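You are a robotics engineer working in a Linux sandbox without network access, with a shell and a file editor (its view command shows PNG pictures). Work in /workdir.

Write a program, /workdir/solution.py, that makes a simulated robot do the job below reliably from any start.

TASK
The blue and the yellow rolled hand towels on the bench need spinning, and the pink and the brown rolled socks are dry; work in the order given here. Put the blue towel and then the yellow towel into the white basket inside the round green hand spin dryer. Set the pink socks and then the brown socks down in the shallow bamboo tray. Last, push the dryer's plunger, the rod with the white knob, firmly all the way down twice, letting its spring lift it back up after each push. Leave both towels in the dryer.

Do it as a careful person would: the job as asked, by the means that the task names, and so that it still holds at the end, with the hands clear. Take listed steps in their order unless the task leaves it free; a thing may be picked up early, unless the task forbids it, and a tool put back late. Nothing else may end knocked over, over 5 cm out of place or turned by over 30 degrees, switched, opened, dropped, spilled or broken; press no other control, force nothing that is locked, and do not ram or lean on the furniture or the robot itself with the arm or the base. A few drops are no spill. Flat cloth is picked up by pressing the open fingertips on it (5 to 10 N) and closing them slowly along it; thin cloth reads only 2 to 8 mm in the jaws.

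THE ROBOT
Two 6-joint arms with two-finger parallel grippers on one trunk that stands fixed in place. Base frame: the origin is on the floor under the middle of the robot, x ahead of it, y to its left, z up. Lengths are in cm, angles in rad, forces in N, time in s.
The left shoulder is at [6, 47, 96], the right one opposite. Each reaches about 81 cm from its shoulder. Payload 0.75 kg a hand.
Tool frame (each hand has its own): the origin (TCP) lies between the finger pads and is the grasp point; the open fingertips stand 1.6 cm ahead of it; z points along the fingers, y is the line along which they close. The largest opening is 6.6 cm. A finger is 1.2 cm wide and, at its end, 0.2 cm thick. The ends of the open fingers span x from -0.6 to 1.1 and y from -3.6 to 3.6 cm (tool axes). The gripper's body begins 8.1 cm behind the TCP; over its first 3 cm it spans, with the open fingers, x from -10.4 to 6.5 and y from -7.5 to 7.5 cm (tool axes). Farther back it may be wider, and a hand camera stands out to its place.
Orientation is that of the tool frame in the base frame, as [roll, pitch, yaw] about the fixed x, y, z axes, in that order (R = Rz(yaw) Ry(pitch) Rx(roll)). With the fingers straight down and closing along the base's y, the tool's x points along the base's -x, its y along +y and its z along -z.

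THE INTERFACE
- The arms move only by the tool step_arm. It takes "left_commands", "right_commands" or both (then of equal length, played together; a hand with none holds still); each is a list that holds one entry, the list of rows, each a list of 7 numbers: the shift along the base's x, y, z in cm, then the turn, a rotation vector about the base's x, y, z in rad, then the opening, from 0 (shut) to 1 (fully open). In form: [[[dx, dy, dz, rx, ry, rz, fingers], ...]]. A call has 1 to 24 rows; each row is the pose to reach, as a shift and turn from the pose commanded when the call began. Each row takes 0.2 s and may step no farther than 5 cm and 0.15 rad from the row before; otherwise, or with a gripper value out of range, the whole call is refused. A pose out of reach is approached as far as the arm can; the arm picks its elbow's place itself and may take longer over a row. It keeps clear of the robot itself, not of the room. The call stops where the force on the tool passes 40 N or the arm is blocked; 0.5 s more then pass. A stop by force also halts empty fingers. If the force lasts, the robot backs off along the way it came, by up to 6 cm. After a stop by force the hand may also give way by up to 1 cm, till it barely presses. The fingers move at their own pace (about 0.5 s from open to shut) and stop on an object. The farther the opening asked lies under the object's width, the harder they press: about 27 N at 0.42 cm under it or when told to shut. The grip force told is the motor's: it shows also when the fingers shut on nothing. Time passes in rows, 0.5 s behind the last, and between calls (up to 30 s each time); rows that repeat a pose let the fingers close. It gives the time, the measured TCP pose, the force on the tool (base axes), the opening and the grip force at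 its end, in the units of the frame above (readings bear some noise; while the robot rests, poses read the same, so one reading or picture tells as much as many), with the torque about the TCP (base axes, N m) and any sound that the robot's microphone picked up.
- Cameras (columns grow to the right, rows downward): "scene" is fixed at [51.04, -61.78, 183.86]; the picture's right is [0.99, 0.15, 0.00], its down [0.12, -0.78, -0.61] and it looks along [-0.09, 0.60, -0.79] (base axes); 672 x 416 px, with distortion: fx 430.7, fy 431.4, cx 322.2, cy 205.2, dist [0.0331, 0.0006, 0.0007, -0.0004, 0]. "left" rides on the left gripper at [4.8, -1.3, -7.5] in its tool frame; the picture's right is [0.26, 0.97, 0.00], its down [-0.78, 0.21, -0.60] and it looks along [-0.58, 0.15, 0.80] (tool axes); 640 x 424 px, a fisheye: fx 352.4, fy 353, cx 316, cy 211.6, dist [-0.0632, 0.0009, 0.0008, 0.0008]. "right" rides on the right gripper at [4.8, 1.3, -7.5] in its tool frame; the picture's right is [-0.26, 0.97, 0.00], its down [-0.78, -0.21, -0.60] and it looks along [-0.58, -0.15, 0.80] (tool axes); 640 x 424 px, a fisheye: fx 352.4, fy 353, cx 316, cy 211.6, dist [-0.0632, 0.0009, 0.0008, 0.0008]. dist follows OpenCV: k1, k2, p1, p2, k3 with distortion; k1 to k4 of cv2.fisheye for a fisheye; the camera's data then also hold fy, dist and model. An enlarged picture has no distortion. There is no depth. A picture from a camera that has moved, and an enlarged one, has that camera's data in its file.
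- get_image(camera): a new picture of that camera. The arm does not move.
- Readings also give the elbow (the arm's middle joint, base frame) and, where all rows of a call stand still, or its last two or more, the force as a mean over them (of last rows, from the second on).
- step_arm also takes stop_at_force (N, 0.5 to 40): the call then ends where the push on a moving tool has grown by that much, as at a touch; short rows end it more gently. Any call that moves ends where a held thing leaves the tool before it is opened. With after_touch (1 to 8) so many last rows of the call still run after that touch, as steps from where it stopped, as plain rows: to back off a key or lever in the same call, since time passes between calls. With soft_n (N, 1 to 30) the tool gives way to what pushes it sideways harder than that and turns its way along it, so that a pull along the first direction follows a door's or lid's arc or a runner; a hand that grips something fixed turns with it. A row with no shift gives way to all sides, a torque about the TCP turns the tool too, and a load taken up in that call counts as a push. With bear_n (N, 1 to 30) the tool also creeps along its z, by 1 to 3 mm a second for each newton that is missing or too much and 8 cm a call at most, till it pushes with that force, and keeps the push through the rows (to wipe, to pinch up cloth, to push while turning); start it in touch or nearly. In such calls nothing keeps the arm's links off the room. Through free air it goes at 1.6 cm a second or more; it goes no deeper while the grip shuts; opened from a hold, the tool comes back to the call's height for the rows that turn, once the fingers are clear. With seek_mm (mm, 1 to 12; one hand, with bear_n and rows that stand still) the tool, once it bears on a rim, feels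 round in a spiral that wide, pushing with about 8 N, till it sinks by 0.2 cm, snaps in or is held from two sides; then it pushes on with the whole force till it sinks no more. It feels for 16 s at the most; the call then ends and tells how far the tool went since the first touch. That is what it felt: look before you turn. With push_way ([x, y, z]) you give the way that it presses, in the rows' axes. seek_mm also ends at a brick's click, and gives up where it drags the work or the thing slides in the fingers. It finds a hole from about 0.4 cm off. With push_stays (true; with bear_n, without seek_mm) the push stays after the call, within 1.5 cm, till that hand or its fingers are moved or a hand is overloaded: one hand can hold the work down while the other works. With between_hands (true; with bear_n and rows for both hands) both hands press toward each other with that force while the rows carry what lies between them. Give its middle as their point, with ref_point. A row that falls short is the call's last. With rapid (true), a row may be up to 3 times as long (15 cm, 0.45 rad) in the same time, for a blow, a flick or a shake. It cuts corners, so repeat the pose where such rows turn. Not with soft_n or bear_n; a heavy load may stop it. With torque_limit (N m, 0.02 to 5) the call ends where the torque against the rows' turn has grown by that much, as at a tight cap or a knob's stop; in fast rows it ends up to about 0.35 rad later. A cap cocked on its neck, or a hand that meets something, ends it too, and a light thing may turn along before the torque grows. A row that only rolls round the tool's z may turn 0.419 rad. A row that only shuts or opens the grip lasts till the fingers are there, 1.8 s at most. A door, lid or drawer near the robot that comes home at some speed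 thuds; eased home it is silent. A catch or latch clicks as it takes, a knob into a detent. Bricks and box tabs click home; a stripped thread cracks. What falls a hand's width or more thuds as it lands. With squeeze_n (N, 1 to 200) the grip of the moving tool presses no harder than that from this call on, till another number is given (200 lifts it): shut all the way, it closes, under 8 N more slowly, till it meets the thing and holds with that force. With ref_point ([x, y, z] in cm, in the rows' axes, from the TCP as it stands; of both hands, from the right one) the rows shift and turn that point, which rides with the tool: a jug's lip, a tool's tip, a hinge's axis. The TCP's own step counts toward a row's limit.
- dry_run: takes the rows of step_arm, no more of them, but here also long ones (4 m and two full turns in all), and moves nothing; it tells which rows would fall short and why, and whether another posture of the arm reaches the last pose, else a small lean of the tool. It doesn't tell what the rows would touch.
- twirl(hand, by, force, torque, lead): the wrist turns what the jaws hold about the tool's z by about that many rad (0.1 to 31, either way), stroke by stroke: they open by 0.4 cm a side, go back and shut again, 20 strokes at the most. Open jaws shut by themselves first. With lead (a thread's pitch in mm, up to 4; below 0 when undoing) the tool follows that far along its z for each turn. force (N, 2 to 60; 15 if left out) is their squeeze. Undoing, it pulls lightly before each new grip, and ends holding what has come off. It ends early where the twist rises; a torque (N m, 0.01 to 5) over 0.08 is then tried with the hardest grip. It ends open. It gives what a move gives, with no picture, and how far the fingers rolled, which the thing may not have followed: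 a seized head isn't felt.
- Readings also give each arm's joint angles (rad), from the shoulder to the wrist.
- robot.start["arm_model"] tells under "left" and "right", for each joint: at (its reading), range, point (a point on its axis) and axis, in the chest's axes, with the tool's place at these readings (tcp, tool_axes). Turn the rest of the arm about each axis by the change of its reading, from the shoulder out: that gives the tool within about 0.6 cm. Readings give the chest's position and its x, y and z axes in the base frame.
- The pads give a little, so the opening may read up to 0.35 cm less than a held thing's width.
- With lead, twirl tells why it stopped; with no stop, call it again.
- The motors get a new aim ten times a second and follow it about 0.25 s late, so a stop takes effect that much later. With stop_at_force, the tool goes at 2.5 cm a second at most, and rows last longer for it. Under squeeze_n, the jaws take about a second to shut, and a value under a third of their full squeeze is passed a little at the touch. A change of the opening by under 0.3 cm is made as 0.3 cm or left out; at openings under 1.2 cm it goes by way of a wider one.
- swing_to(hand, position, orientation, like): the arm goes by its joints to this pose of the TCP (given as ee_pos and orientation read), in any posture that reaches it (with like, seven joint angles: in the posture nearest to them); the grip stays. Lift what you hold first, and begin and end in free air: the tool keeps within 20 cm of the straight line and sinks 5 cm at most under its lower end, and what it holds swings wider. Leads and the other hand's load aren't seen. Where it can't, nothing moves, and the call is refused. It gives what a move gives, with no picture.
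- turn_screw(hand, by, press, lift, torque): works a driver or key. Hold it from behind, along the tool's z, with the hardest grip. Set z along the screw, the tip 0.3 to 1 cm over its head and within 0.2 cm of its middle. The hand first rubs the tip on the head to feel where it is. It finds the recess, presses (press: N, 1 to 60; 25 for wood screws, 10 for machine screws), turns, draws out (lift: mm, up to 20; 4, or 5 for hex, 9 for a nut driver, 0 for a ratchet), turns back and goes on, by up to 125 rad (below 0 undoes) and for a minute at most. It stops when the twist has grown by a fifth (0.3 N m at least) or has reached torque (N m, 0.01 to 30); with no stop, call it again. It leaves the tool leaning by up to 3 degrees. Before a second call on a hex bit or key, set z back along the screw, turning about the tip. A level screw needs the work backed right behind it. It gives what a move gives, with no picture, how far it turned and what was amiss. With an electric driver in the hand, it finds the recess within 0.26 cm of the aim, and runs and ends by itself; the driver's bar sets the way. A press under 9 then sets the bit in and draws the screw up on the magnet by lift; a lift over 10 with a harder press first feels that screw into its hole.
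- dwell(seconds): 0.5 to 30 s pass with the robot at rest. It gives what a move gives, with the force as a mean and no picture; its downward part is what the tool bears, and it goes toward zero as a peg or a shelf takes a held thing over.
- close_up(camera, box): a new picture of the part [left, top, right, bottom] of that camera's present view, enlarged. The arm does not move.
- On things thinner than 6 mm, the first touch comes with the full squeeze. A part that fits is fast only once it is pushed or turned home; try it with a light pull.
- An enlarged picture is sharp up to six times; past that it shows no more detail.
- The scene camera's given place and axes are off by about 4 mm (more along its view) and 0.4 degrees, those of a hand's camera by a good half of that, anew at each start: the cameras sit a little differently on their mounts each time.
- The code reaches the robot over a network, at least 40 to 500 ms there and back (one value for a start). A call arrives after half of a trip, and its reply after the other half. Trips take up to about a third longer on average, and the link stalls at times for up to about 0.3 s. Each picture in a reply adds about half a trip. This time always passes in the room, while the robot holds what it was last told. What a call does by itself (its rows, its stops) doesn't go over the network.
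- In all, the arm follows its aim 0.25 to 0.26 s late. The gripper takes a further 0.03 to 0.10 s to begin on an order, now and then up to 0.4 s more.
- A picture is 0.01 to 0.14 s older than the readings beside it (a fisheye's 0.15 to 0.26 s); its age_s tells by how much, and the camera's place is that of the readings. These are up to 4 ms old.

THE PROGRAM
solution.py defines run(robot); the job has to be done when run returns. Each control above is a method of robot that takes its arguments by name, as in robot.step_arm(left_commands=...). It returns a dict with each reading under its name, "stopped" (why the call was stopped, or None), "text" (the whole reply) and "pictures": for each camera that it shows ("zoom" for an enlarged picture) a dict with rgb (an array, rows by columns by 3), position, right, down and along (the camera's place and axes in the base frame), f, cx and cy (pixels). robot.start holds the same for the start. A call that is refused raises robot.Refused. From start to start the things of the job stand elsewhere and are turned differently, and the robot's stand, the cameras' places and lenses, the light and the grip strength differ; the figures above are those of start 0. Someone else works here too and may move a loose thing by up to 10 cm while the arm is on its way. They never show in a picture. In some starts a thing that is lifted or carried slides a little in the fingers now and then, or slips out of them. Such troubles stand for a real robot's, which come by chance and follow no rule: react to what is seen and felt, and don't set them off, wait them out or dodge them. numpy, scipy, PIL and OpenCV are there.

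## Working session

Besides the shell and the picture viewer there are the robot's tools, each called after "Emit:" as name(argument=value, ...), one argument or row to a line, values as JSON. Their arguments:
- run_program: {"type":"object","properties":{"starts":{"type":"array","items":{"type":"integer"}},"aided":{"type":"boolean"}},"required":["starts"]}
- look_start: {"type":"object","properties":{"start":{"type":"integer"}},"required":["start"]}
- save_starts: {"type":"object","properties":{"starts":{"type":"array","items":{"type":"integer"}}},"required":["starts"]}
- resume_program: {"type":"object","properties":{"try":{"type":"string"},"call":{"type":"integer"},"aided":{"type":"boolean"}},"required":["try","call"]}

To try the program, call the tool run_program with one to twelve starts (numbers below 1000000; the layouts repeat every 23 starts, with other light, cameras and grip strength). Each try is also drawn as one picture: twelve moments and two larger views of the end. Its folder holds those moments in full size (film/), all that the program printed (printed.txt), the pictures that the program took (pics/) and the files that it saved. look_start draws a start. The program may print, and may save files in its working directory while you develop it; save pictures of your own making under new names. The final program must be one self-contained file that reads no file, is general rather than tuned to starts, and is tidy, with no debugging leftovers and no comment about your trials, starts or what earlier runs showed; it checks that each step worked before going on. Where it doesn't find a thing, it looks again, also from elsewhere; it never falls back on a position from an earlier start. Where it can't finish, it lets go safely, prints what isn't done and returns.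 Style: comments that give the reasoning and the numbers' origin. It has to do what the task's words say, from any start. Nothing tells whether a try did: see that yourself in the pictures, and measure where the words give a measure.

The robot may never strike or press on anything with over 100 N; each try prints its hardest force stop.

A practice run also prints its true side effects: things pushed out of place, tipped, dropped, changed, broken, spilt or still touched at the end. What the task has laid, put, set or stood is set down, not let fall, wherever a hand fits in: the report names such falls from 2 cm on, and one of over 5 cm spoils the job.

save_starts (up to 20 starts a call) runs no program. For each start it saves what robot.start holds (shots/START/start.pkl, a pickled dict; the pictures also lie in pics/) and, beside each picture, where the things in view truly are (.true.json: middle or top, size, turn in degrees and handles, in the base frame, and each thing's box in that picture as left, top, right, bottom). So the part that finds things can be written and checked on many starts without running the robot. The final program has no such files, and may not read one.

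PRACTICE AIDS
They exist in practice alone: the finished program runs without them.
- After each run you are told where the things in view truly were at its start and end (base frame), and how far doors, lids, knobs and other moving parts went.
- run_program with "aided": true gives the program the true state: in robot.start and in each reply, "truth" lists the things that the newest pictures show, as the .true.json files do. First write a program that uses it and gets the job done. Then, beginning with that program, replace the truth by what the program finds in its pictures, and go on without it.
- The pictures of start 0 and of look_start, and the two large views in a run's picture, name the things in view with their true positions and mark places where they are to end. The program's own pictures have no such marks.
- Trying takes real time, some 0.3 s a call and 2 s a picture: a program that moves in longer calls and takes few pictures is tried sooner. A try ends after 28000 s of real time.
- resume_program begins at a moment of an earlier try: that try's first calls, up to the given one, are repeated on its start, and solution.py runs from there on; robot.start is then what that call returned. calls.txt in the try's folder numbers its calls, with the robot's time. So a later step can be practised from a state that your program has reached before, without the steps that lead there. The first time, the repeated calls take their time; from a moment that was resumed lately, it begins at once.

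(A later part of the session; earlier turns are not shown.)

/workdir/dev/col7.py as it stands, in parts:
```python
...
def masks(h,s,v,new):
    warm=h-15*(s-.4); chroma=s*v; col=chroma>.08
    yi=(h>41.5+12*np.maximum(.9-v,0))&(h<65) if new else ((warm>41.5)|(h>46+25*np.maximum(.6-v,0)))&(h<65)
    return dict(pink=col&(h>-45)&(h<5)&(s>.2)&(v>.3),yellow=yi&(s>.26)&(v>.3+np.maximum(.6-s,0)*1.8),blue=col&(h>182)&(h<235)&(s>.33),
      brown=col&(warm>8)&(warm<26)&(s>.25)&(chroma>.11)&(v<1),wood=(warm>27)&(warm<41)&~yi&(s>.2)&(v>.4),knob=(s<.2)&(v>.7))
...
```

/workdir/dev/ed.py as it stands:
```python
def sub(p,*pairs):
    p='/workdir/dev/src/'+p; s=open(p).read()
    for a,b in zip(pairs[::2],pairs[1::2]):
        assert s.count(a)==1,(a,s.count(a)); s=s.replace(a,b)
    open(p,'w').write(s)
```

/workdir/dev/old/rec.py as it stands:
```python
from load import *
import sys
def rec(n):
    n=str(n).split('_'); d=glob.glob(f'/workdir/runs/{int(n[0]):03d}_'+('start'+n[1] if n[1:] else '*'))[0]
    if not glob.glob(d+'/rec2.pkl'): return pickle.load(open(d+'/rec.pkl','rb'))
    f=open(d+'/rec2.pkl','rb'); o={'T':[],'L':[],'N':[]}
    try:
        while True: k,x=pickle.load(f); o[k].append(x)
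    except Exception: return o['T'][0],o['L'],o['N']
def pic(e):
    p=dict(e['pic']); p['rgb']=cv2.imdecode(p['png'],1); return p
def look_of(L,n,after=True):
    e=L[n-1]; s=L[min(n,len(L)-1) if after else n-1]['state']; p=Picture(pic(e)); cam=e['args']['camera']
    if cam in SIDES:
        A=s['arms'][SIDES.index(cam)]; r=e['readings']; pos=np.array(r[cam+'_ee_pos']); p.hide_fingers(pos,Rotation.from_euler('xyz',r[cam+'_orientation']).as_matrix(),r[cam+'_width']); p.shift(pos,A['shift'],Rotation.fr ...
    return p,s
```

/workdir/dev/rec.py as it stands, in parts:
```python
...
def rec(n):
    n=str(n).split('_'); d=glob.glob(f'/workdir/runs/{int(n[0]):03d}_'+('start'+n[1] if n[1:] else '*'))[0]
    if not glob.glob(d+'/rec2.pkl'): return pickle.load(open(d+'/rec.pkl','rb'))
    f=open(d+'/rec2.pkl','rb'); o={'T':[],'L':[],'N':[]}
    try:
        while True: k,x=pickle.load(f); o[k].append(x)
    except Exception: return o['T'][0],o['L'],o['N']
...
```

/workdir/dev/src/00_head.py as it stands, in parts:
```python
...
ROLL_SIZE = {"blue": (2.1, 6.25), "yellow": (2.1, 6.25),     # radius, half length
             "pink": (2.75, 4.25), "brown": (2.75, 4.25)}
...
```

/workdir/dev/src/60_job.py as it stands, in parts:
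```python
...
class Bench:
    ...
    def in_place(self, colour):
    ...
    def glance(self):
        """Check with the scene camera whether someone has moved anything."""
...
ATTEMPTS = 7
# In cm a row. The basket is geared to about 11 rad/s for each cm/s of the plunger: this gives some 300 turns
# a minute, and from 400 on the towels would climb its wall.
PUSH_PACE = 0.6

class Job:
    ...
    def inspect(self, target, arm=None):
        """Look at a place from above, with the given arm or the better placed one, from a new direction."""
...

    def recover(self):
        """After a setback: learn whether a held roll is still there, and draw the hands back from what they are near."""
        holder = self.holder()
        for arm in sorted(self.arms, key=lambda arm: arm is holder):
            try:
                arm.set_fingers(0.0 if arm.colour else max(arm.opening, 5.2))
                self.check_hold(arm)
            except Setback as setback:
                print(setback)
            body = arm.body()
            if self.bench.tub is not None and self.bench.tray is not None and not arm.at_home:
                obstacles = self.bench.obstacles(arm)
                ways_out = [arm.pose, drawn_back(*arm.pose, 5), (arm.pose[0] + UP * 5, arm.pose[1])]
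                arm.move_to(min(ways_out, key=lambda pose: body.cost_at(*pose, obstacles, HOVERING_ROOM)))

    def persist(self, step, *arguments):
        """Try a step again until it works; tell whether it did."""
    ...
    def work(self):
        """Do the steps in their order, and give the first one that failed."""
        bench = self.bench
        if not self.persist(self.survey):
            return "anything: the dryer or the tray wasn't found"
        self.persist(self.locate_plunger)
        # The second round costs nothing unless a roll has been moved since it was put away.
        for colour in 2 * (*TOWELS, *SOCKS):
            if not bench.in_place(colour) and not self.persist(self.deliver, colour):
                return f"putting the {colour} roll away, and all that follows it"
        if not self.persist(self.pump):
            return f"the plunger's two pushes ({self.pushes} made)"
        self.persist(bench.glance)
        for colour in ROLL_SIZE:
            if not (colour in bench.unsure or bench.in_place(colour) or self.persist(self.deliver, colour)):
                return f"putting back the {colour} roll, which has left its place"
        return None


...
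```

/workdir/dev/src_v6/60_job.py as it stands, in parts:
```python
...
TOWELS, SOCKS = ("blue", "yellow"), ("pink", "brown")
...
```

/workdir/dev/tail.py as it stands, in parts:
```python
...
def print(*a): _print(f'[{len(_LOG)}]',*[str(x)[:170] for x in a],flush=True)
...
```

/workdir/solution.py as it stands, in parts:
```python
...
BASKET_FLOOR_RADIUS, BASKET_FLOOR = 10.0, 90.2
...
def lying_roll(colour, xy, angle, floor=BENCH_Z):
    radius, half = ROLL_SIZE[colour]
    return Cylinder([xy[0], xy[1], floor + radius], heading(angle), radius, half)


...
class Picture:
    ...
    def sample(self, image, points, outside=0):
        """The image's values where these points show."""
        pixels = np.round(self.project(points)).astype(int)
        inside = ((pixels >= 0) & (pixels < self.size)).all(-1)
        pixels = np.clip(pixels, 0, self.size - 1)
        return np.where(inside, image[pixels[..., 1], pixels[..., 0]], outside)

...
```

View /workdir/runs/019_start76/film.png

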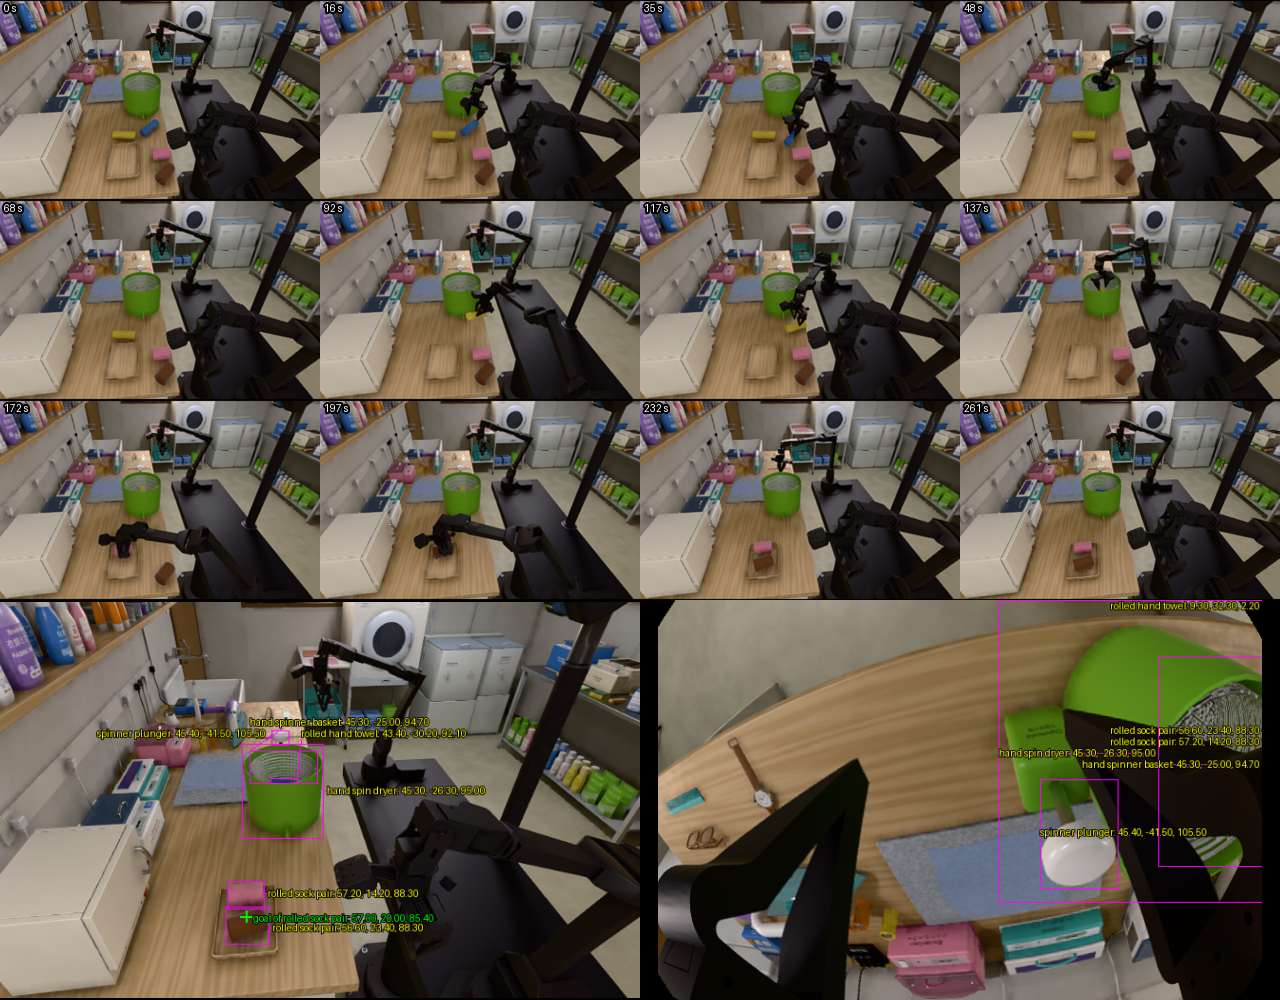

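```bash
cd /workdir/dev; cat > t46.py <<'E'
from rec import *
for d in sorted(glob.glob('/workdir/runs/0*')):
    n=d.split('/')[-1]
    if int(n[:3])<int(sys.argv[1]): continue
    try: T0,L,N=rec(f"{int(n[:3])}_{n[9:]}")
    except Exception as e: continue
    Z=[];S=[];last=None
    for e in L:
        if 'pump' in e['stack'] or 'push_down' in e['stack']:
            if not e['truth']: continue
            Z+=[t['centre'][2] for t in e['truth'] if t['name']=='rolled hand towel']
            b=[t['now'] for t in e['truth'] if t['name'].endswith('basket')]
            if b:
                if last and e['readings']['t']-last[0]>.5: S.append((b[0]-last[1])/(e['readings']['t']-last[0])/6)
                last=e['readings']['t'],b[0]
    if Z: print(n,f'zmax {max(Z):.1f} end {Z[-2:]} rpm {max(S or [0]):.0f}',end=' | ')
E
python3 t46.py 14
```

```text
014_start21 zmax 92.2 end [92.1, 92.1] rpm 386 | 014_start22 zmax 94.6 end [92.1, 92.1] rpm 354 | 014_start24 zmax 92.2 end [92.1, 92.1] rpm 382 | 014_start25 zmax 92.2 end [92.1, 92.1] rpm 357 | 014_start26 zmax 92.2 end [92.1, 92.1] rpm 374 | 014_start29 zmax 92.2 end [92.1, 92.1] rpm 359 | 014_start30 zmax 92.2 end [92.1, 92.1] rpm 406 | 014_start32 zmax 92.2 end [92.1, 92.1] rpm 359 | 014_start35 zmax 92.2 end [92.1, 92.1] rpm 378 | 015_start35 zmax 92.2 end [92.2, 92.1] rpm 352 | 015_start50 zmax 92.2 end [92.1, 92.2] rpm 387 | 015_start51 zmax 92.2 end [92.1, 92.1] rpm 377 | 015_start53 zmax 92.2 end [92.1, 92.1] rpm 366 | 015_start54 zmax 92.2 end [92.1, 92.1] rpm 378 | 015_start60 zmax 92.2 end [92.1, 92.2] rpm 348 | 015_start61 zmax 92.2 end [92.1, 92.1] rpm 365 | 015_start64 zmax 92.2 end [92.1, 92.1] rpm 353 | 015_start65 zmax 92.2 end [92.1, 92.1] rpm 365 | 016_start70 zmax 92.2 end [92.1, 92.1] rpm 390 | 016_start71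 zmax 92.2 end [92.1, 92.1] rpm 365 | 016_start72 zmax 92.2 end [92.1, 92.1] rpm 382 | 016_start73 zmax 92.2 end [92.1, 92.1] rpm 400 | 016_start74 zmax 92.2 end [92.1, 92.1] rpm 413 | 016_start75 zmax 92.2 end [92.1, 92.1] rpm 398 | 016_start76 zmax 92.1 end [92.1, 92.1] rpm 0 | 016_start77 zmax 92.2 end [92.1, 92.1] rpm 382 | 016_start78 zmax 92.2 end [92.1, 92.1] rpm 374 | 016_start89 zmax 92.2 end [92.1, 92.1] rpm 360 | 017_start73 zmax 92.2 end [92.1, 92.1] rpm 408 | 017_start76 zmax 92.2 end [92.1, 92.1] rpm 359 | 017_start79 zmax 92.2 end [92.1, 92.1] rpm 371 | 017_start80 zmax 93.4 end [92.1, 92.1] rpm 380 | 017_start81 zmax 92.8 end [92.1, 92.2] rpm 378 | 017_start82 zmax 92.2 end [92.1, 92.1] rpm 360 | 017_start83 zmax 92.2 end [92.2, 92.1] rpm 397 | 017_start84 zmax 92.2 end [92.1, 92.2] rpm 406 | 017_start85 zmax 94.8 end [92.1, 92.1] rpm 387 | 017_start86 zmax 92.2 end [92.1, 92.1] rpm 346 | 017_start87 zmax 92.2 end [92.1, 92.1] rpm 401 | 017_start88 zmax 92.2 end [92.1, 92.2] rpm 379 | 018_start73 zmax 92.2 end [92.1, 92.1] rpm 342 | 018_start79 zmax 92.3 end [92.1, 92.1] rpm 382 | 018_start83 zmax 92.2 end [92.1, 92.1] rpm 330 | 018_start86 zmax 92.2 end [92.1, 92.1] rpm 350 | 018_start88 zmax 92.2 end [92.1, 92.1] rpm 345 | 018_start90 zmax 92.2 end [92.1, 92.1] rpm 376 | 018_start91 zmax 95.4 end [92.2, 92.1] rpm 376 | 018_start92 zmax 92.2 end [92.1, 92.1] rpm 379 | 018_start93 zmax 92.2 end [92.1, 92.1] rpm 380 | 019_start71 zmax 98.6 end [92.1, 94.4] rpm 365 | 019_start76 zmax 108.8 end [92.1, 2.2] rpm 366 | 019_start85 zmax 95.9 end [92.1, 93.5] rpm 368 | 
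```

```bash
cd /workdir/dev; python3 - <<'E'
from ed import sub
sub('60_job.py','''        self.persist(bench.glance)
        for colour in ROLL_SIZE:
            if not (colour in bench.unsure or bench.in_place(colour) or self.persist(self.deliver, colour)):
                return f"putting back the {colour} roll, which has left its place"
''','''        # The spin throws the towels about, so they have to be seen in the basket once more.
        bench.unsure.update(TOWELS)
        for colour in ROLL_SIZE:
            if not self.persist(self.deliver, colour):
                return f"putting back the {colour} roll, which has left its place"
''',
'''# In cm a row. The basket is geared to about 11 rad/s for each cm/s of the plunger: this gives some 300 turns
# a minute, and from 400 on the towels would climb its wall.
PUSH_PACE = 0.6''','''# In cm a row. The basket is geared to about 11 rad/s for each cm/s of the plunger: this gives up to 300 turns
# a minute. From 380 on, a towel would roll up the flaring wall and could fly out.
PUSH_PACE = 0.48''')
E
./build.sh dev; for r in 19_71 19_85 19_76; do python3 r.py $r | grep -m1 -B1 'pump/glance'; done; ls /workdir/runs/019_start76
```

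```text
1786 ../solution.py
101 235s locate/glance/scene_picture
102 235s pump/glance/scene_picture
123 250s locate/glance/scene_picture
124 250s pump/glance/scene_picture
110 207s locate/glance/scene_picture
111 207s pump/glance/scene_picture
calls.txt
film
film.png
pics
printed.txt
rec2.pkl
solution.pyException ignored on flushing sys.stdout:
BrokenPipeError: [Errno 32] Broken pipe
Exception ignored on flushing sys.stdout:
BrokenPipeError: [Errno 32] Broken pipe
```

Emit:
resume_program(
  try="019_start76",
  call=110,
  aided=true,
)

```text
start 76: the program ran to its end; ended at 580 s after 185 calls; force stops 0; side effects: none; picture: runs/020_start76/film.png
truly, at the start (base frame, cm): rolled hand towel middle [42.2, -0.1, 87.1], turned 135.0 degrees; hand spin dryer middle [45.5, -26.3, 95.0], turned -90.0 degrees; rolled hand towel middle [57.1, 4.4, 87.1], turned 82.0 degrees; rolled sock pair middle [38.0, 19.8, 87.7], turned -89.0 degrees; bamboo tray top [57.0, 20.0, 85.4], turned -90.0 degrees; rolled sock pair middle [37.5, 30.6, 87.7], turned -41.0 degrees; spinner plunger middle [45.5, -41.5, 105.5], slid to -0.0 (shut 0.0, open 7.0); hand spinner basket middle [45.5, -25.0, 94.7], turned to -0.0 degrees (shut 0.0, open 360.0)
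truly, at the end (base frame, cm): rolled hand towel middle [45.4, -25.3, 92.1]; hand spin dryer middle [45.5, -26.3, 95.0], turned -90.0 degrees; rolled hand towel middle [43.1, -22.6, 94.8]; rolled sock pair middle [57.2, 14.2, 88.3]; rolled sock pair middle [56.6, 23.4, 88.3]; spinner plunger middle [45.5, -41.5, 105.5], slid to -0.0 (shut 0.0, open 7.0); bamboo tray middle [57.0, 20.0, 85.9], turned -90.0 degrees; hot towel cabinet door middle [83.0, 19.8, 99.3], turned to 0.0 degrees (shut 0.0, open 100.0); hand spinner basket middle [45.5, -25.0, 94.7], turned to 0.1 degrees (shut 0.0, open 360.0); hot towel cabinet switch middle [83.7, 10.0, 87.8], turned to -10.0 degrees (shut -10.0, open 10.0)
truly, parts that move: spinner plunger slides from 0 (shut) to 70 (open) mm: -0 at the start, -0 to -0 on the way, -0 at the end; hand spinner basket turns from 0 (shut) to 360 (open) degrees: -0 at the start, -0 to 0.1 on the way, 0.1 at the end; hot towel cabinet switch turns from -10 (shut) to 10 (open) degrees: -10 at the start, -10 to -10 on the way, -10 at the end; ultrasonic cleaner start button slides from 0 (shut) to 3 (open) mm: -0 at the start, -0 to -0 on the way, -0 at the end; hot towel cabinet door turns from 0 (shut) to 100 (open) degrees: 0 at the start, 0 to 0 on the way, 0 at the end; ultrasonic cleaner lid turns from 0 (shut) to 105 (open) degrees: -0 at the start, -0 to -0 on the way, -0 at the end; toothbrush steriliser start button slides from 0 (shut) to 3 (open) mm: -0 at the start, -0 to -0 on the way, -0 at the end
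[26] deliver blue: the blue roll is nowhere to be seen
[53] deliver blue: the blue roll is nowhere to be seen
[80] deliver blue: the blue roll is nowhere to be seen
[108] deliver blue: the blue roll is nowhere to be seen
[135] deliver blue: the blue roll is nowhere to be seen
[160] deliver blue: the blue roll is nowhere to be seen
[184] deliver blue: the blue roll is nowhere to be seen
[185] Not done: putting the blue roll away, and all that follows it.
```

```bash
cd /workdir/dev; python3 r.py 20_76 0 30 | cut -c1-170; cat v.py; cat t26.py
```

```text
1 209s survey/pictures/scene_picture unsure=pi,ye,br,bl tray(56.70 20.92 1.58) tub(45.6 -22.7)
2 209s survey/glance/scene_picture ye(43.9 -33.0) pi(56.9 14.7) br(56.4 23.8) unsure=ye,bl
3 213s travel/travel_to/travel rx7 at 34.3 -42.2 128.1 w6.6 F -12 4 -20
4 213s inspect/look/hand_picture r shift 0.7 1.5 0.0 twist -0.6 -0.0 0.3 ye(44.2 -19.5) bl(46.0 -22.3)
5 213s locate/glance/scene_picture ye(44.6 -33.7)
6 218s travel/travel_to/travel rx6 at 42.9 -26.5 116.9 w6.6 F -16 -6 -12
7 218s inspect/look/hand_picture r shift 0.6 1.8 0.0 twist 0.1 1.0 0.6 ye(43.5 -20.6) bl(45.3 -23.0) unsure=bl
8 220s travel/travel_to/travel rx3 at 41.0 -20.9 116.6 w6.6 F -1 -1 -8
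9 220s inspect/look/hand_picture r shift 0.1 2.1 0.0 twist 0.3 -0.1 1.3 ye(43.7 -21.1) bl(45.4 -23.0)
10 224s travel/travel_to/travel rx6 at 43.8 -4.2 110.6 w6.6 F -4 -4 0
11 224s inspect/look/hand_picture r shift 0.1 2.4 0.0 twist 0.4 0.4 0.4 ye(45.1 -26.1)
12 227s travel/travel_to/travel rx6 at 46.1 -22.1 115.1 w6.6 F 21 9 12
13 227s inspect/look/hand_picture r shift 0.4 2.2 0.0 twist 1.5 -0.0 1.0 ye(42.7 -21.1) bl(45.1 -22.2)
14 230s travel/travel_to/travel rx3 at 46.6 -27.2 117.2 w6.6 F 20 4 13
15 230s inspect/look/hand_picture r shift 0.2 2.7 0.0 twist -1.2 -0.6 1.2 ye(43.2 -21.5) bl(45.0 -21.9)
16 236s travel/go_home/travel rx17 at 29.7 -44.3 116.1 w6.6 F 11 1 8
17 237s travel/travel_to/travel lx3 at 41.5 23.0 110.9 w6.5 F 17 -7 5
18 237s inspect/look/hand_picture l shift 0.7 0.0 0.0 twist 0.1 -2.0 1.5 br(56.3 23.8)
19 240s travel/travel_to/travel lx7 at 54.6 7.5 108.0 w6.5 F -13 9 -2
20 240s inspect/look/hand_picture l shift 0.6 0.5 0.0 twist 2.7 -2.3 2.6 pi(57.3 15.4) br(56.5 23.7)
21 244s travel/go_home/travel lx6 at 51.8 24.6 109.4 w6.5 F 23 -7 6
22 247s travel/travel_to/travel rx12 at 44.8 -29.4 114.5 w6.6 F -19 -9 -16
23 247s inspect/look/hand_picture r shift 0.8 1.8 0.0 twist 0.2 -0.7 0.1 ye(43.6 -19.4) bl(44.9 -22.1)
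24 252s travel/go_home/travel rx12 at 30.3 -45.0 116.1 w6.6 F 10 1 12
25 254s travel/travel_to/travel lx9 at 32.8 3.9 109.4 w6.5 F -14 16 -8
26 254s inspect/look/hand_picture l shift 0.5 0.3 0.0 twist 3.1 -2.2 0.7 pi(57.3 16.4)
27 256s _run_code/recover/set_fingers lx1 at 32.8 3.6 109.4 w6.5 F -13 14 -7
28 257s _run_code/recover/move_to lx1 at 32.8 3.6 109.5 w6.5 F -12 13 -8
29 258s _run_code/recover/set_fingers rx1 at 30.2 -45.1 116.0 w6.6 F 8 0 7
30 258s locate/glance/scene_picture
# v.py RUN cols width calls...  : pictures with the state after the look drawn in (green) and the truth (red dot)
from rec import *
T0,L,N=rec(sys.argv[1]); ims=[]
def draw(im,p,c,col):
    a=unit(np.cross(c.axis,[.1,.2,.9])); b=np.cross(c.axis,a); t=np.linspace(0,2*np.pi,40)[:,None]
    for s,r in ((1,c.radius),(-1,c.foot)):
        cv2.polylines(im,[p.project(c.centre+s*c.half*c.axis+r*(np.cos(t)*a+np.sin(t)*b)).round().astype(np.int32)],True,col,1)
for n in sys.argv[4:]:
    m=n.endswith('m'); n=int(n.rstrip('m'))
    e=L[n-1]; s=L[min(n,len(L)-1)]['state']; p=Picture(pic(e)); cam=e['args']['camera']
    if cam in SIDES:
        A=s['arms'][SIDES.index(cam)]; r=e['readings']; pos=np.array(r[cam+'_ee_pos']); p.hide_fingers(pos,Rotation.from_euler('xyz',r[cam+'_orientation']).as_matrix(),r[cam+'_width']); p.shift(pos,A['shift'],Rotation.from_matrix(A['twist']).as_rotvec())
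    im=maskimg(p) if m else (255*(p.rgb[...,::-1]/255.)**.8).astype(np.uint8).copy()
    held=[a['colour'] for a in s['arms']]
    for c,(x,ax) in s['rolls'].items():
        if c not in held: draw(im,p,Cylinder(x,ax,*ROLL_SIZE[c]),(0,0,255))
    for a in s['arms']:
        if a['colour']: l=Hold(*a['hold']).load(a['colour']); draw(im,p,l.moved(a['pose'][0]+a['pose'][1]@l.centre,a['pose'][1]@l.axis),(255,0,255))
    if s['tub'] is not None: draw(im,p,standing_tub(s['tub']),(0,0,255)); draw(im,p,raised_knob(s['tub'][:2]+16.5*heading(s['plunger'])[:2]),(0,0,255))
    if s['tray'] is not None:
        k=np.array([[1,1],[1,-1],[-1,-1],[-1,1],[1,1]])*TRAY_HALF@about(2,s['tray'][2])[:2,:2].T+s['tray'][:2]; k=np.concatenate([np.linspace(a,b,10) for a,b in zip(k,k[1:])])
        cv2.polylines(im,[p.project(np.c_[k,np.full(len(k),TRAY_TOP)]).round().astype(np.int32)],False,(0,0,255),1)
    cv2.putText(im,f"{n} {cam} {e['stack'][-3]}",(5,18),0,.6,(0,255,255),2); ims.append(im)
cv2.imwrite('a.png',mont(ims,int(sys.argv[2]),int(sys.argv[3])))
from rec import *
T0,L,N=rec(sys.argv[1]); colour=sys.argv[2]
for n in map(int,sys.argv[3:]):
    picture,s=look_of(L,n,False); tub=standing_tub(s['tub']); expected=Cylinder(*s['rolls'][colour],*ROLL_SIZE[colour])
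    print(n,'expected',expected.centre,np.degrees(bearing(expected.axis)),'cam',picture.origin)
    for mask, middle in picture.blobs(colour, 60):
        floor = floor_under(picture, middle, tub)
        guess = picture.on_level(middle, floor + ROLL_SIZE[colour][0])
        area = mask.sum() * np.linalg.norm(guess - picture.origin) ** 2 / picture.focal.prod()
        starts = [(*guess[:2], angle) for angle in np.arange(4) * np.pi / 4 if in_work_area(guess) and 5 < area < 110]
        if expected is not None and (starts or expected.ray_gap(picture.origin, picture.rays([middle]))[0] < 0):
            starts.insert(0, (*expected.centre[:2], bearing(expected.axis)))
        rays = picture.outline(mask, hiders_of(colour), middle) if starts else []
        print('  blob',mask.sum(),'area',round(area),'rays',len(rays))
        if len(rays) < 15: continue
        for start in starts:
            p, cost = robust_fit(lambda p, s: np.append(soften(lying_roll(colour, p, p[2], floor).ray_gap(picture.origin, rays), s), 0.03 * (p - start)[:2]), start, (1.0, 0.2))
            roll = lying_roll(colour, p, p[2], floor)
            sh = outline_shares(picture, roll, mask)
            print('     ',p,np.array(sh),round(3*cost/len(rays),2))
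```

```bash
cd /workdir/dev; python3 v.py 20_76 3 520 2 7 13 2m 7m 13m; python3 t26.py 20_76 blue 7 13
```

```text
7 expected [ 45.97 -22.25  92.3 ] 40.10244766475241 cam [ 42.15 -25.77 125.88]
  blob 10024 area 219 rays 0
  blob 1372 area 12 rays 52
      [ 45.86 -23.55   0.65] [0.22 0.   0.   0.  ] 0.03
      [ 42.01 -26.5    0.65] [0.24 0.   0.   0.  ] 0.1
      [ 42.01 -26.5    0.65] [0.24 0.   0.   0.  ] 0.1
      [ 42.01 -26.5    0.65] [0.24 0.   0.   0.  ] 0.1
      [ 42.36 -25.96   2.26] [0.24 0.   0.   0.  ] 0.13
  blob 1203 area 12 rays 60
      [ 45.2  -20.29   0.08] [0.22 0.   0.   0.01] 0.09
      [ 49.59 -19.91   0.15] [0.24 0.   0.   0.01] 0.1
      [ 49.59 -19.91   0.15] [0.24 0.   0.   0.01] 0.1
      [ 49.59 -19.91   0.15] [0.24 0.   0.   0.01] 0.1
      [ 49.59 -19.91   3.29] [0.24 0.   0.   0.01] 0.1
13 expected [ 45.38 -22.96  92.3 ] 38.529201149197306 cam [ 48.45 -21.34 123.71]
  blob 2013 area 16 rays 61
      [ 44.78 -22.92   0.51] [0.32 0.   0.   0.  ] 0.07
      [ 48.28 -21.84  -0.07] [0.3 0.  0.  0. ] 0.12
      [ 48.05 -21.03   0.53] [0.31 0.   0.   0.  ] 0.13
      [ 48.87 -21.28   1.89] [0.26 0.   0.07 0.  ] 0.15
      [ 48.26 -21.86   3.02] [0.3 0.  0.  0. ] 0.12
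  blob 950 area 8 rays 70
      [ 45.18 -23.57   0.65] [0.14 0.   0.   0.  ] 0.01
      [ 40.54 -27.08   0.58] [0.17 0.   0.   0.  ] 0.12
      [ 40.54 -27.08   0.58] [0.17 0.   0.   0.  ] 0.12
      [ 40.54 -27.08   0.58] [0.17 0.   0.   0.  ] 0.12
      [ 41.38 -26.16   2.23] [0.14 0.   0.   0.  ] 0.09
```

View /workdir/dev/a.png

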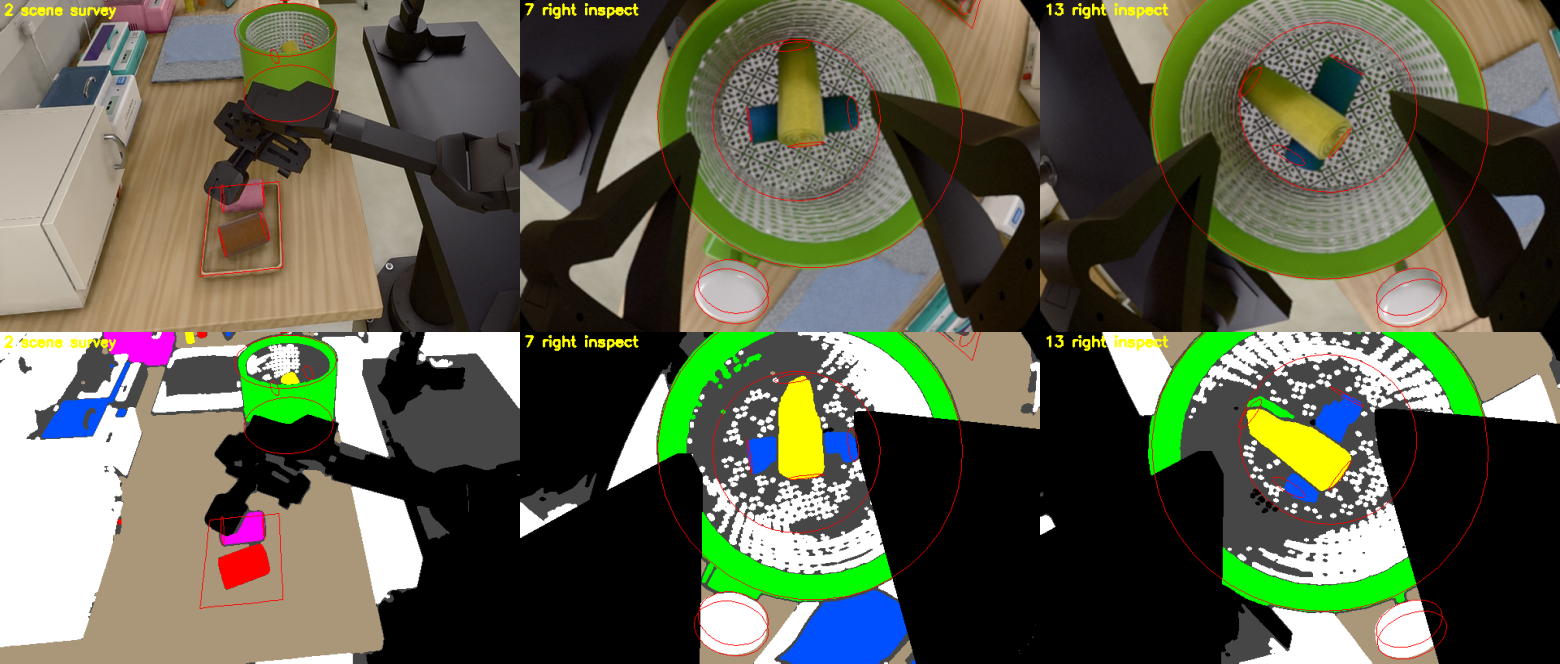

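```bash
cd /workdir/dev; python3 - <<'E'
from ed import sub
sub('60_job.py','''        # The spin throws the towels about, so they have to be seen in the basket once more.
        bench.unsure.update(TOWELS)
        for colour in ROLL_SIZE:
            if not self.persist(self.deliver, colour):
''','''        self.persist(self.check_after_spin)
        for colour in ROLL_SIZE:
            if not bench.in_place(colour) and not self.persist(self.deliver, colour):
''',
'''    def recover(self):''','''    def check_after_spin(self):
        """Doubt the place of what has left it. The spin may leave the towels in any posture,
        so it is enough that 10 square cm of a towel's colour show in the basket."""
        bench, missing = self.bench, TOWELS
        bench.glance()
        line = np.arange(-9.0, 10.0)
        inside = bench.basket_middle + [(x, y, 3) for x in line for y in line if np.hypot(x, y) < BASKET_FLOOR_RADIUS]
        for _ in range(3):
            if missing:
                picture = self.inspect(bench.basket_middle)
                missing = [colour for colour in missing if picture.sample(picture.masks[colour], inside).sum() < 10]
        bench.unsure.update(missing)

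    def recover(self):''')
E
./build.sh dev; cat >> ../solution.py <<'E'

def _w(self):
    b=self.bench; self.persist(self.survey); self.persist(self.locate_plunger)
    for c in TOWELS: b.rolls[c]=lying_roll(c,b.basket_middle,0,BASKET_FLOOR); b.unsure.discard(c)
    self.persist(self.pump); self.persist(self.check_after_spin); print('unsure',b.unsure,[b.in_place(c) for c in ROLL_SIZE])
Job.work=_w
E
```

```text
1798 ../solution.py
```

Emit:
resume_program(
  try="019_start76",
  call=110,
  aided=true,
)

```text
start 76: the program ran to its end; ended at 266 s after 36 calls; force stops 2, the hardest at 40 N; side effects: none; picture: runs/021_start76/film.png
truly, at the start (base frame, cm): rolled hand towel middle [42.2, -0.1, 87.1], turned 135.0 degrees; hand spin dryer middle [45.5, -26.3, 95.0], turned -90.0 degrees; rolled hand towel middle [57.1, 4.4, 87.1], turned 82.0 degrees; rolled sock pair middle [38.0, 19.8, 87.7], turned -89.0 degrees; bamboo tray top [57.0, 20.0, 85.4], turned -90.0 degrees; rolled sock pair middle [37.5, 30.6, 87.7], turned -41.0 degrees; spinner plunger middle [45.5, -41.5, 105.5], slid to -0.0 (shut 0.0, open 7.0); hand spinner basket middle [45.5, -25.0, 94.7], turned to -0.0 degrees (shut 0.0, open 360.0)
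truly, at the end (base frame, cm): rolled hand towel middle [41.9, -29.3, 92.1]; hand spin dryer middle [45.5, -26.3, 95.0], turned -91.0 degrees; rolled hand towel middle [50.6, -19.0, 96.2]; rolled sock pair middle [57.2, 14.2, 88.3]; bamboo tray top [57.0, 20.0, 85.4], turned -90.0 degrees; rolled sock pair middle [56.6, 23.4, 88.3]; spinner plunger middle [45.3, -41.5, 105.5], slid to -0.0 (shut 0.0, open 7.0); bamboo tray middle [57.0, 20.0, 85.9], turned -90.0 degrees; hot towel cabinet door middle [83.0, 19.8, 99.3], turned to 0.0 degrees (shut 0.0, open 100.0); hand spinner basket middle [45.5, -25.0, 94.7], turned to 33333.6 degrees (shut 0.0, open 360.0); hot towel cabinet switch middle [83.7, 10.0, 87.8], turned to -10.0 degrees (shut -10.0, open 10.0)
truly, parts that move: spinner plunger slides from 0 (shut) to 70 (open) mm: -0 at the start, -0 to 70 on the way, -0 at the end; hand spinner basket turns from 0 (shut) to 360 (open) degrees: -0 at the start, -0 to 33333.6 on the way, 33333.6 at the end; hot towel cabinet door turns from 0 (shut) to 100 (open) degrees: 0 at the start, 0 to 0 on the way, 0 at the end; hot towel cabinet switch turns from -10 (shut) to 10 (open) degrees: -10 at the start, -10 to -10 on the way, -10 at the end
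[35] unsure set() [np.True_, np.True_, True, True]
[36] Done.
```

Emit:
resume_program(
  try="019_start71",
  call=101,
  aided=true,
)

```text
start 71: the program ran to its end; ended at 308 s after 35 calls; force stops 2, the hardest at 40 N; side effects: none; picture: runs/022_start71/film.png
truly, at the start (base frame, cm): rolled hand towel middle [31.2, 7.9, 87.1], turned 45.0 degrees; hand spin dryer middle [40.5, -21.3, 95.0], turned -90.0 degrees; rolled hand towel middle [61.8, 2.8, 87.1], turned -126.0 degrees; rolled sock pair middle [33.3, 23.5, 87.7], turned -80.0 degrees; bamboo tray top [52.0, 25.0, 85.4], turned -90.0 degrees; rolled sock pair middle [31.8, 36.6, 87.7], turned -165.0 degrees; spinner plunger middle [40.5, -36.5, 105.5], slid to -0.0 (shut 0.0, open 7.0); hand spinner basket middle [40.5, -20.0, 94.7], turned to -0.0 degrees (shut 0.0, open 360.0); bamboo tray middle [52.0, 25.0, 85.9], turned -90.0 degrees
truly, at the end (base frame, cm): rolled hand towel middle [46.2, -19.3, 92.1]; hand spin dryer middle [40.5, -21.3, 95.0], turned -90.0 degrees; rolled hand towel middle [40.2, -14.6, 94.3]; rolled sock pair middle [51.6, 28.3, 88.3]; rolled sock pair middle [52.1, 21.0, 88.3]; spinner plunger middle [40.5, -36.5, 105.5], slid to -0.0 (shut 0.0, open 7.0); bamboo tray middle [52.0, 25.0, 85.9], turned -90.0 degrees; hot towel cabinet door middle [78.0, 24.8, 99.3], turned to 0.0 degrees (shut 0.0, open 100.0); hand spinner basket middle [40.5, -20.0, 94.7], turned to 38220.8 degrees (shut 0.0, open 360.0); hot towel cabinet switch middle [78.7, 15.0, 87.8], turned to -10.0 degrees (shut -10.0, open 10.0)
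truly, parts that move: spinner plunger slides from 0 (shut) to 70 (open) mm: -0 at the start, -0 to 70 on the way, -0 at the end; hand spinner basket turns from 0 (shut) to 360 (open) degrees: -0 at the start, -0.4 to 38220.8 on the way, 38220.8 at the end; ultrasonic cleaner start button slides from 0 (shut) to 3 (open) mm: -0 at the start, -0 to -0 on the way, -0 at the end; hot towel cabinet door turns from 0 (shut) to 100 (open) degrees: 0 at the start, 0 to 0 on the way, 0 at the end; ultrasonic cleaner lid turns from 0 (shut) to 105 (open) degrees: -0 at the start, -0 to -0 on the way, -0 at the end; hot towel cabinet switch turns from -10 (shut) to 10 (open) degrees: -10 at the start, -10 to -10 on the way, -10 at the end
[34] unsure set() [np.True_, np.True_, True, True]
[35] Done.
```

Emit:
resume_program(
  try="019_start85",
  call=123,
  aided=true,
)

```text
start 85: the program ran to its end; ended at 322 s after 40 calls; force stops 0; side effects: none; picture: runs/023_start85/film.png
truly, at the start (base frame, cm): rolled hand towel middle [44.2, 11.7, 87.1], turned -3.0 degrees; hand spin dryer middle [55.5, -16.3, 95.0], turned -90.0 degrees; rolled hand towel middle [62.5, 11.0, 87.1], turned -88.0 degrees; rolled sock pair middle [51.5, 28.7, 87.7], turned 66.0 degrees; bamboo tray top [67.0, 30.0, 85.4], turned -90.0 degrees; rolled sock pair middle [47.0, 39.5, 87.7], turned -172.0 degrees; spinner plunger middle [55.5, -31.5, 105.5], slid to -0.0 (shut 0.0, open 7.0)
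truly, at the end (base frame, cm): rolled hand towel middle [59.8, -18.5, 92.2]; hand spin dryer middle [55.6, -16.3, 95.0], turned -90.0 degrees; rolled hand towel middle [57.7, -9.5, 93.6]; rolled sock pair middle [67.2, 26.8, 88.3]; bamboo tray top [67.0, 30.0, 85.4], turned -90.0 degrees; rolled sock pair middle [66.8, 33.9, 88.3]; spinner plunger middle [55.6, -31.5, 105.5], slid to -0.0 (shut 0.0, open 7.0); bamboo tray middle [67.0, 30.0, 85.9], turned -90.0 degrees; hot towel cabinet door middle [93.0, 29.8, 99.3], turned to 0.0 degrees (shut 0.0, open 100.0); hot towel cabinet switch middle [93.7, 20.0, 87.8], turned to -10.0 degrees (shut -10.0, open 10.0)
truly, parts that move: spinner plunger slides from 0 (shut) to 70 (open) mm: -0 at the start, -0 to 70 on the way, -0 at the end; hand spinner basket turns from 0 (shut) to 360 (open) degrees: -0 at the start, -2 to 38245.5 on the way, 38245.5 at the end; ultrasonic cleaner start button slides from 0 (shut) to 3 (open) mm: -0 at the start, -0 to -0 on the way, -0 at the end; hot towel cabinet switch turns from -10 (shut) to 10 (open) degrees: -10 at the start, -10 to -10 on the way, -10 at the end; hot towel cabinet door turns from 0 (shut) to 100 (open) degrees: 0 at the start, 0 to 0 on the way, 0 at the end
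[39] unsure set() [np.True_, np.True_, True, True]
[40] Done.
```

```bash
cd /workdir/dev; python3 t46.py 21
```

```text
021_start76 zmax 101.7 end [92.1, 96.2] rpm 361 | 022_start71 zmax 97.7 end [92.1, 94.3] rpm 330 | 023_start85 zmax 96.0 end [92.2, 93.6] rpm 344 | 
```

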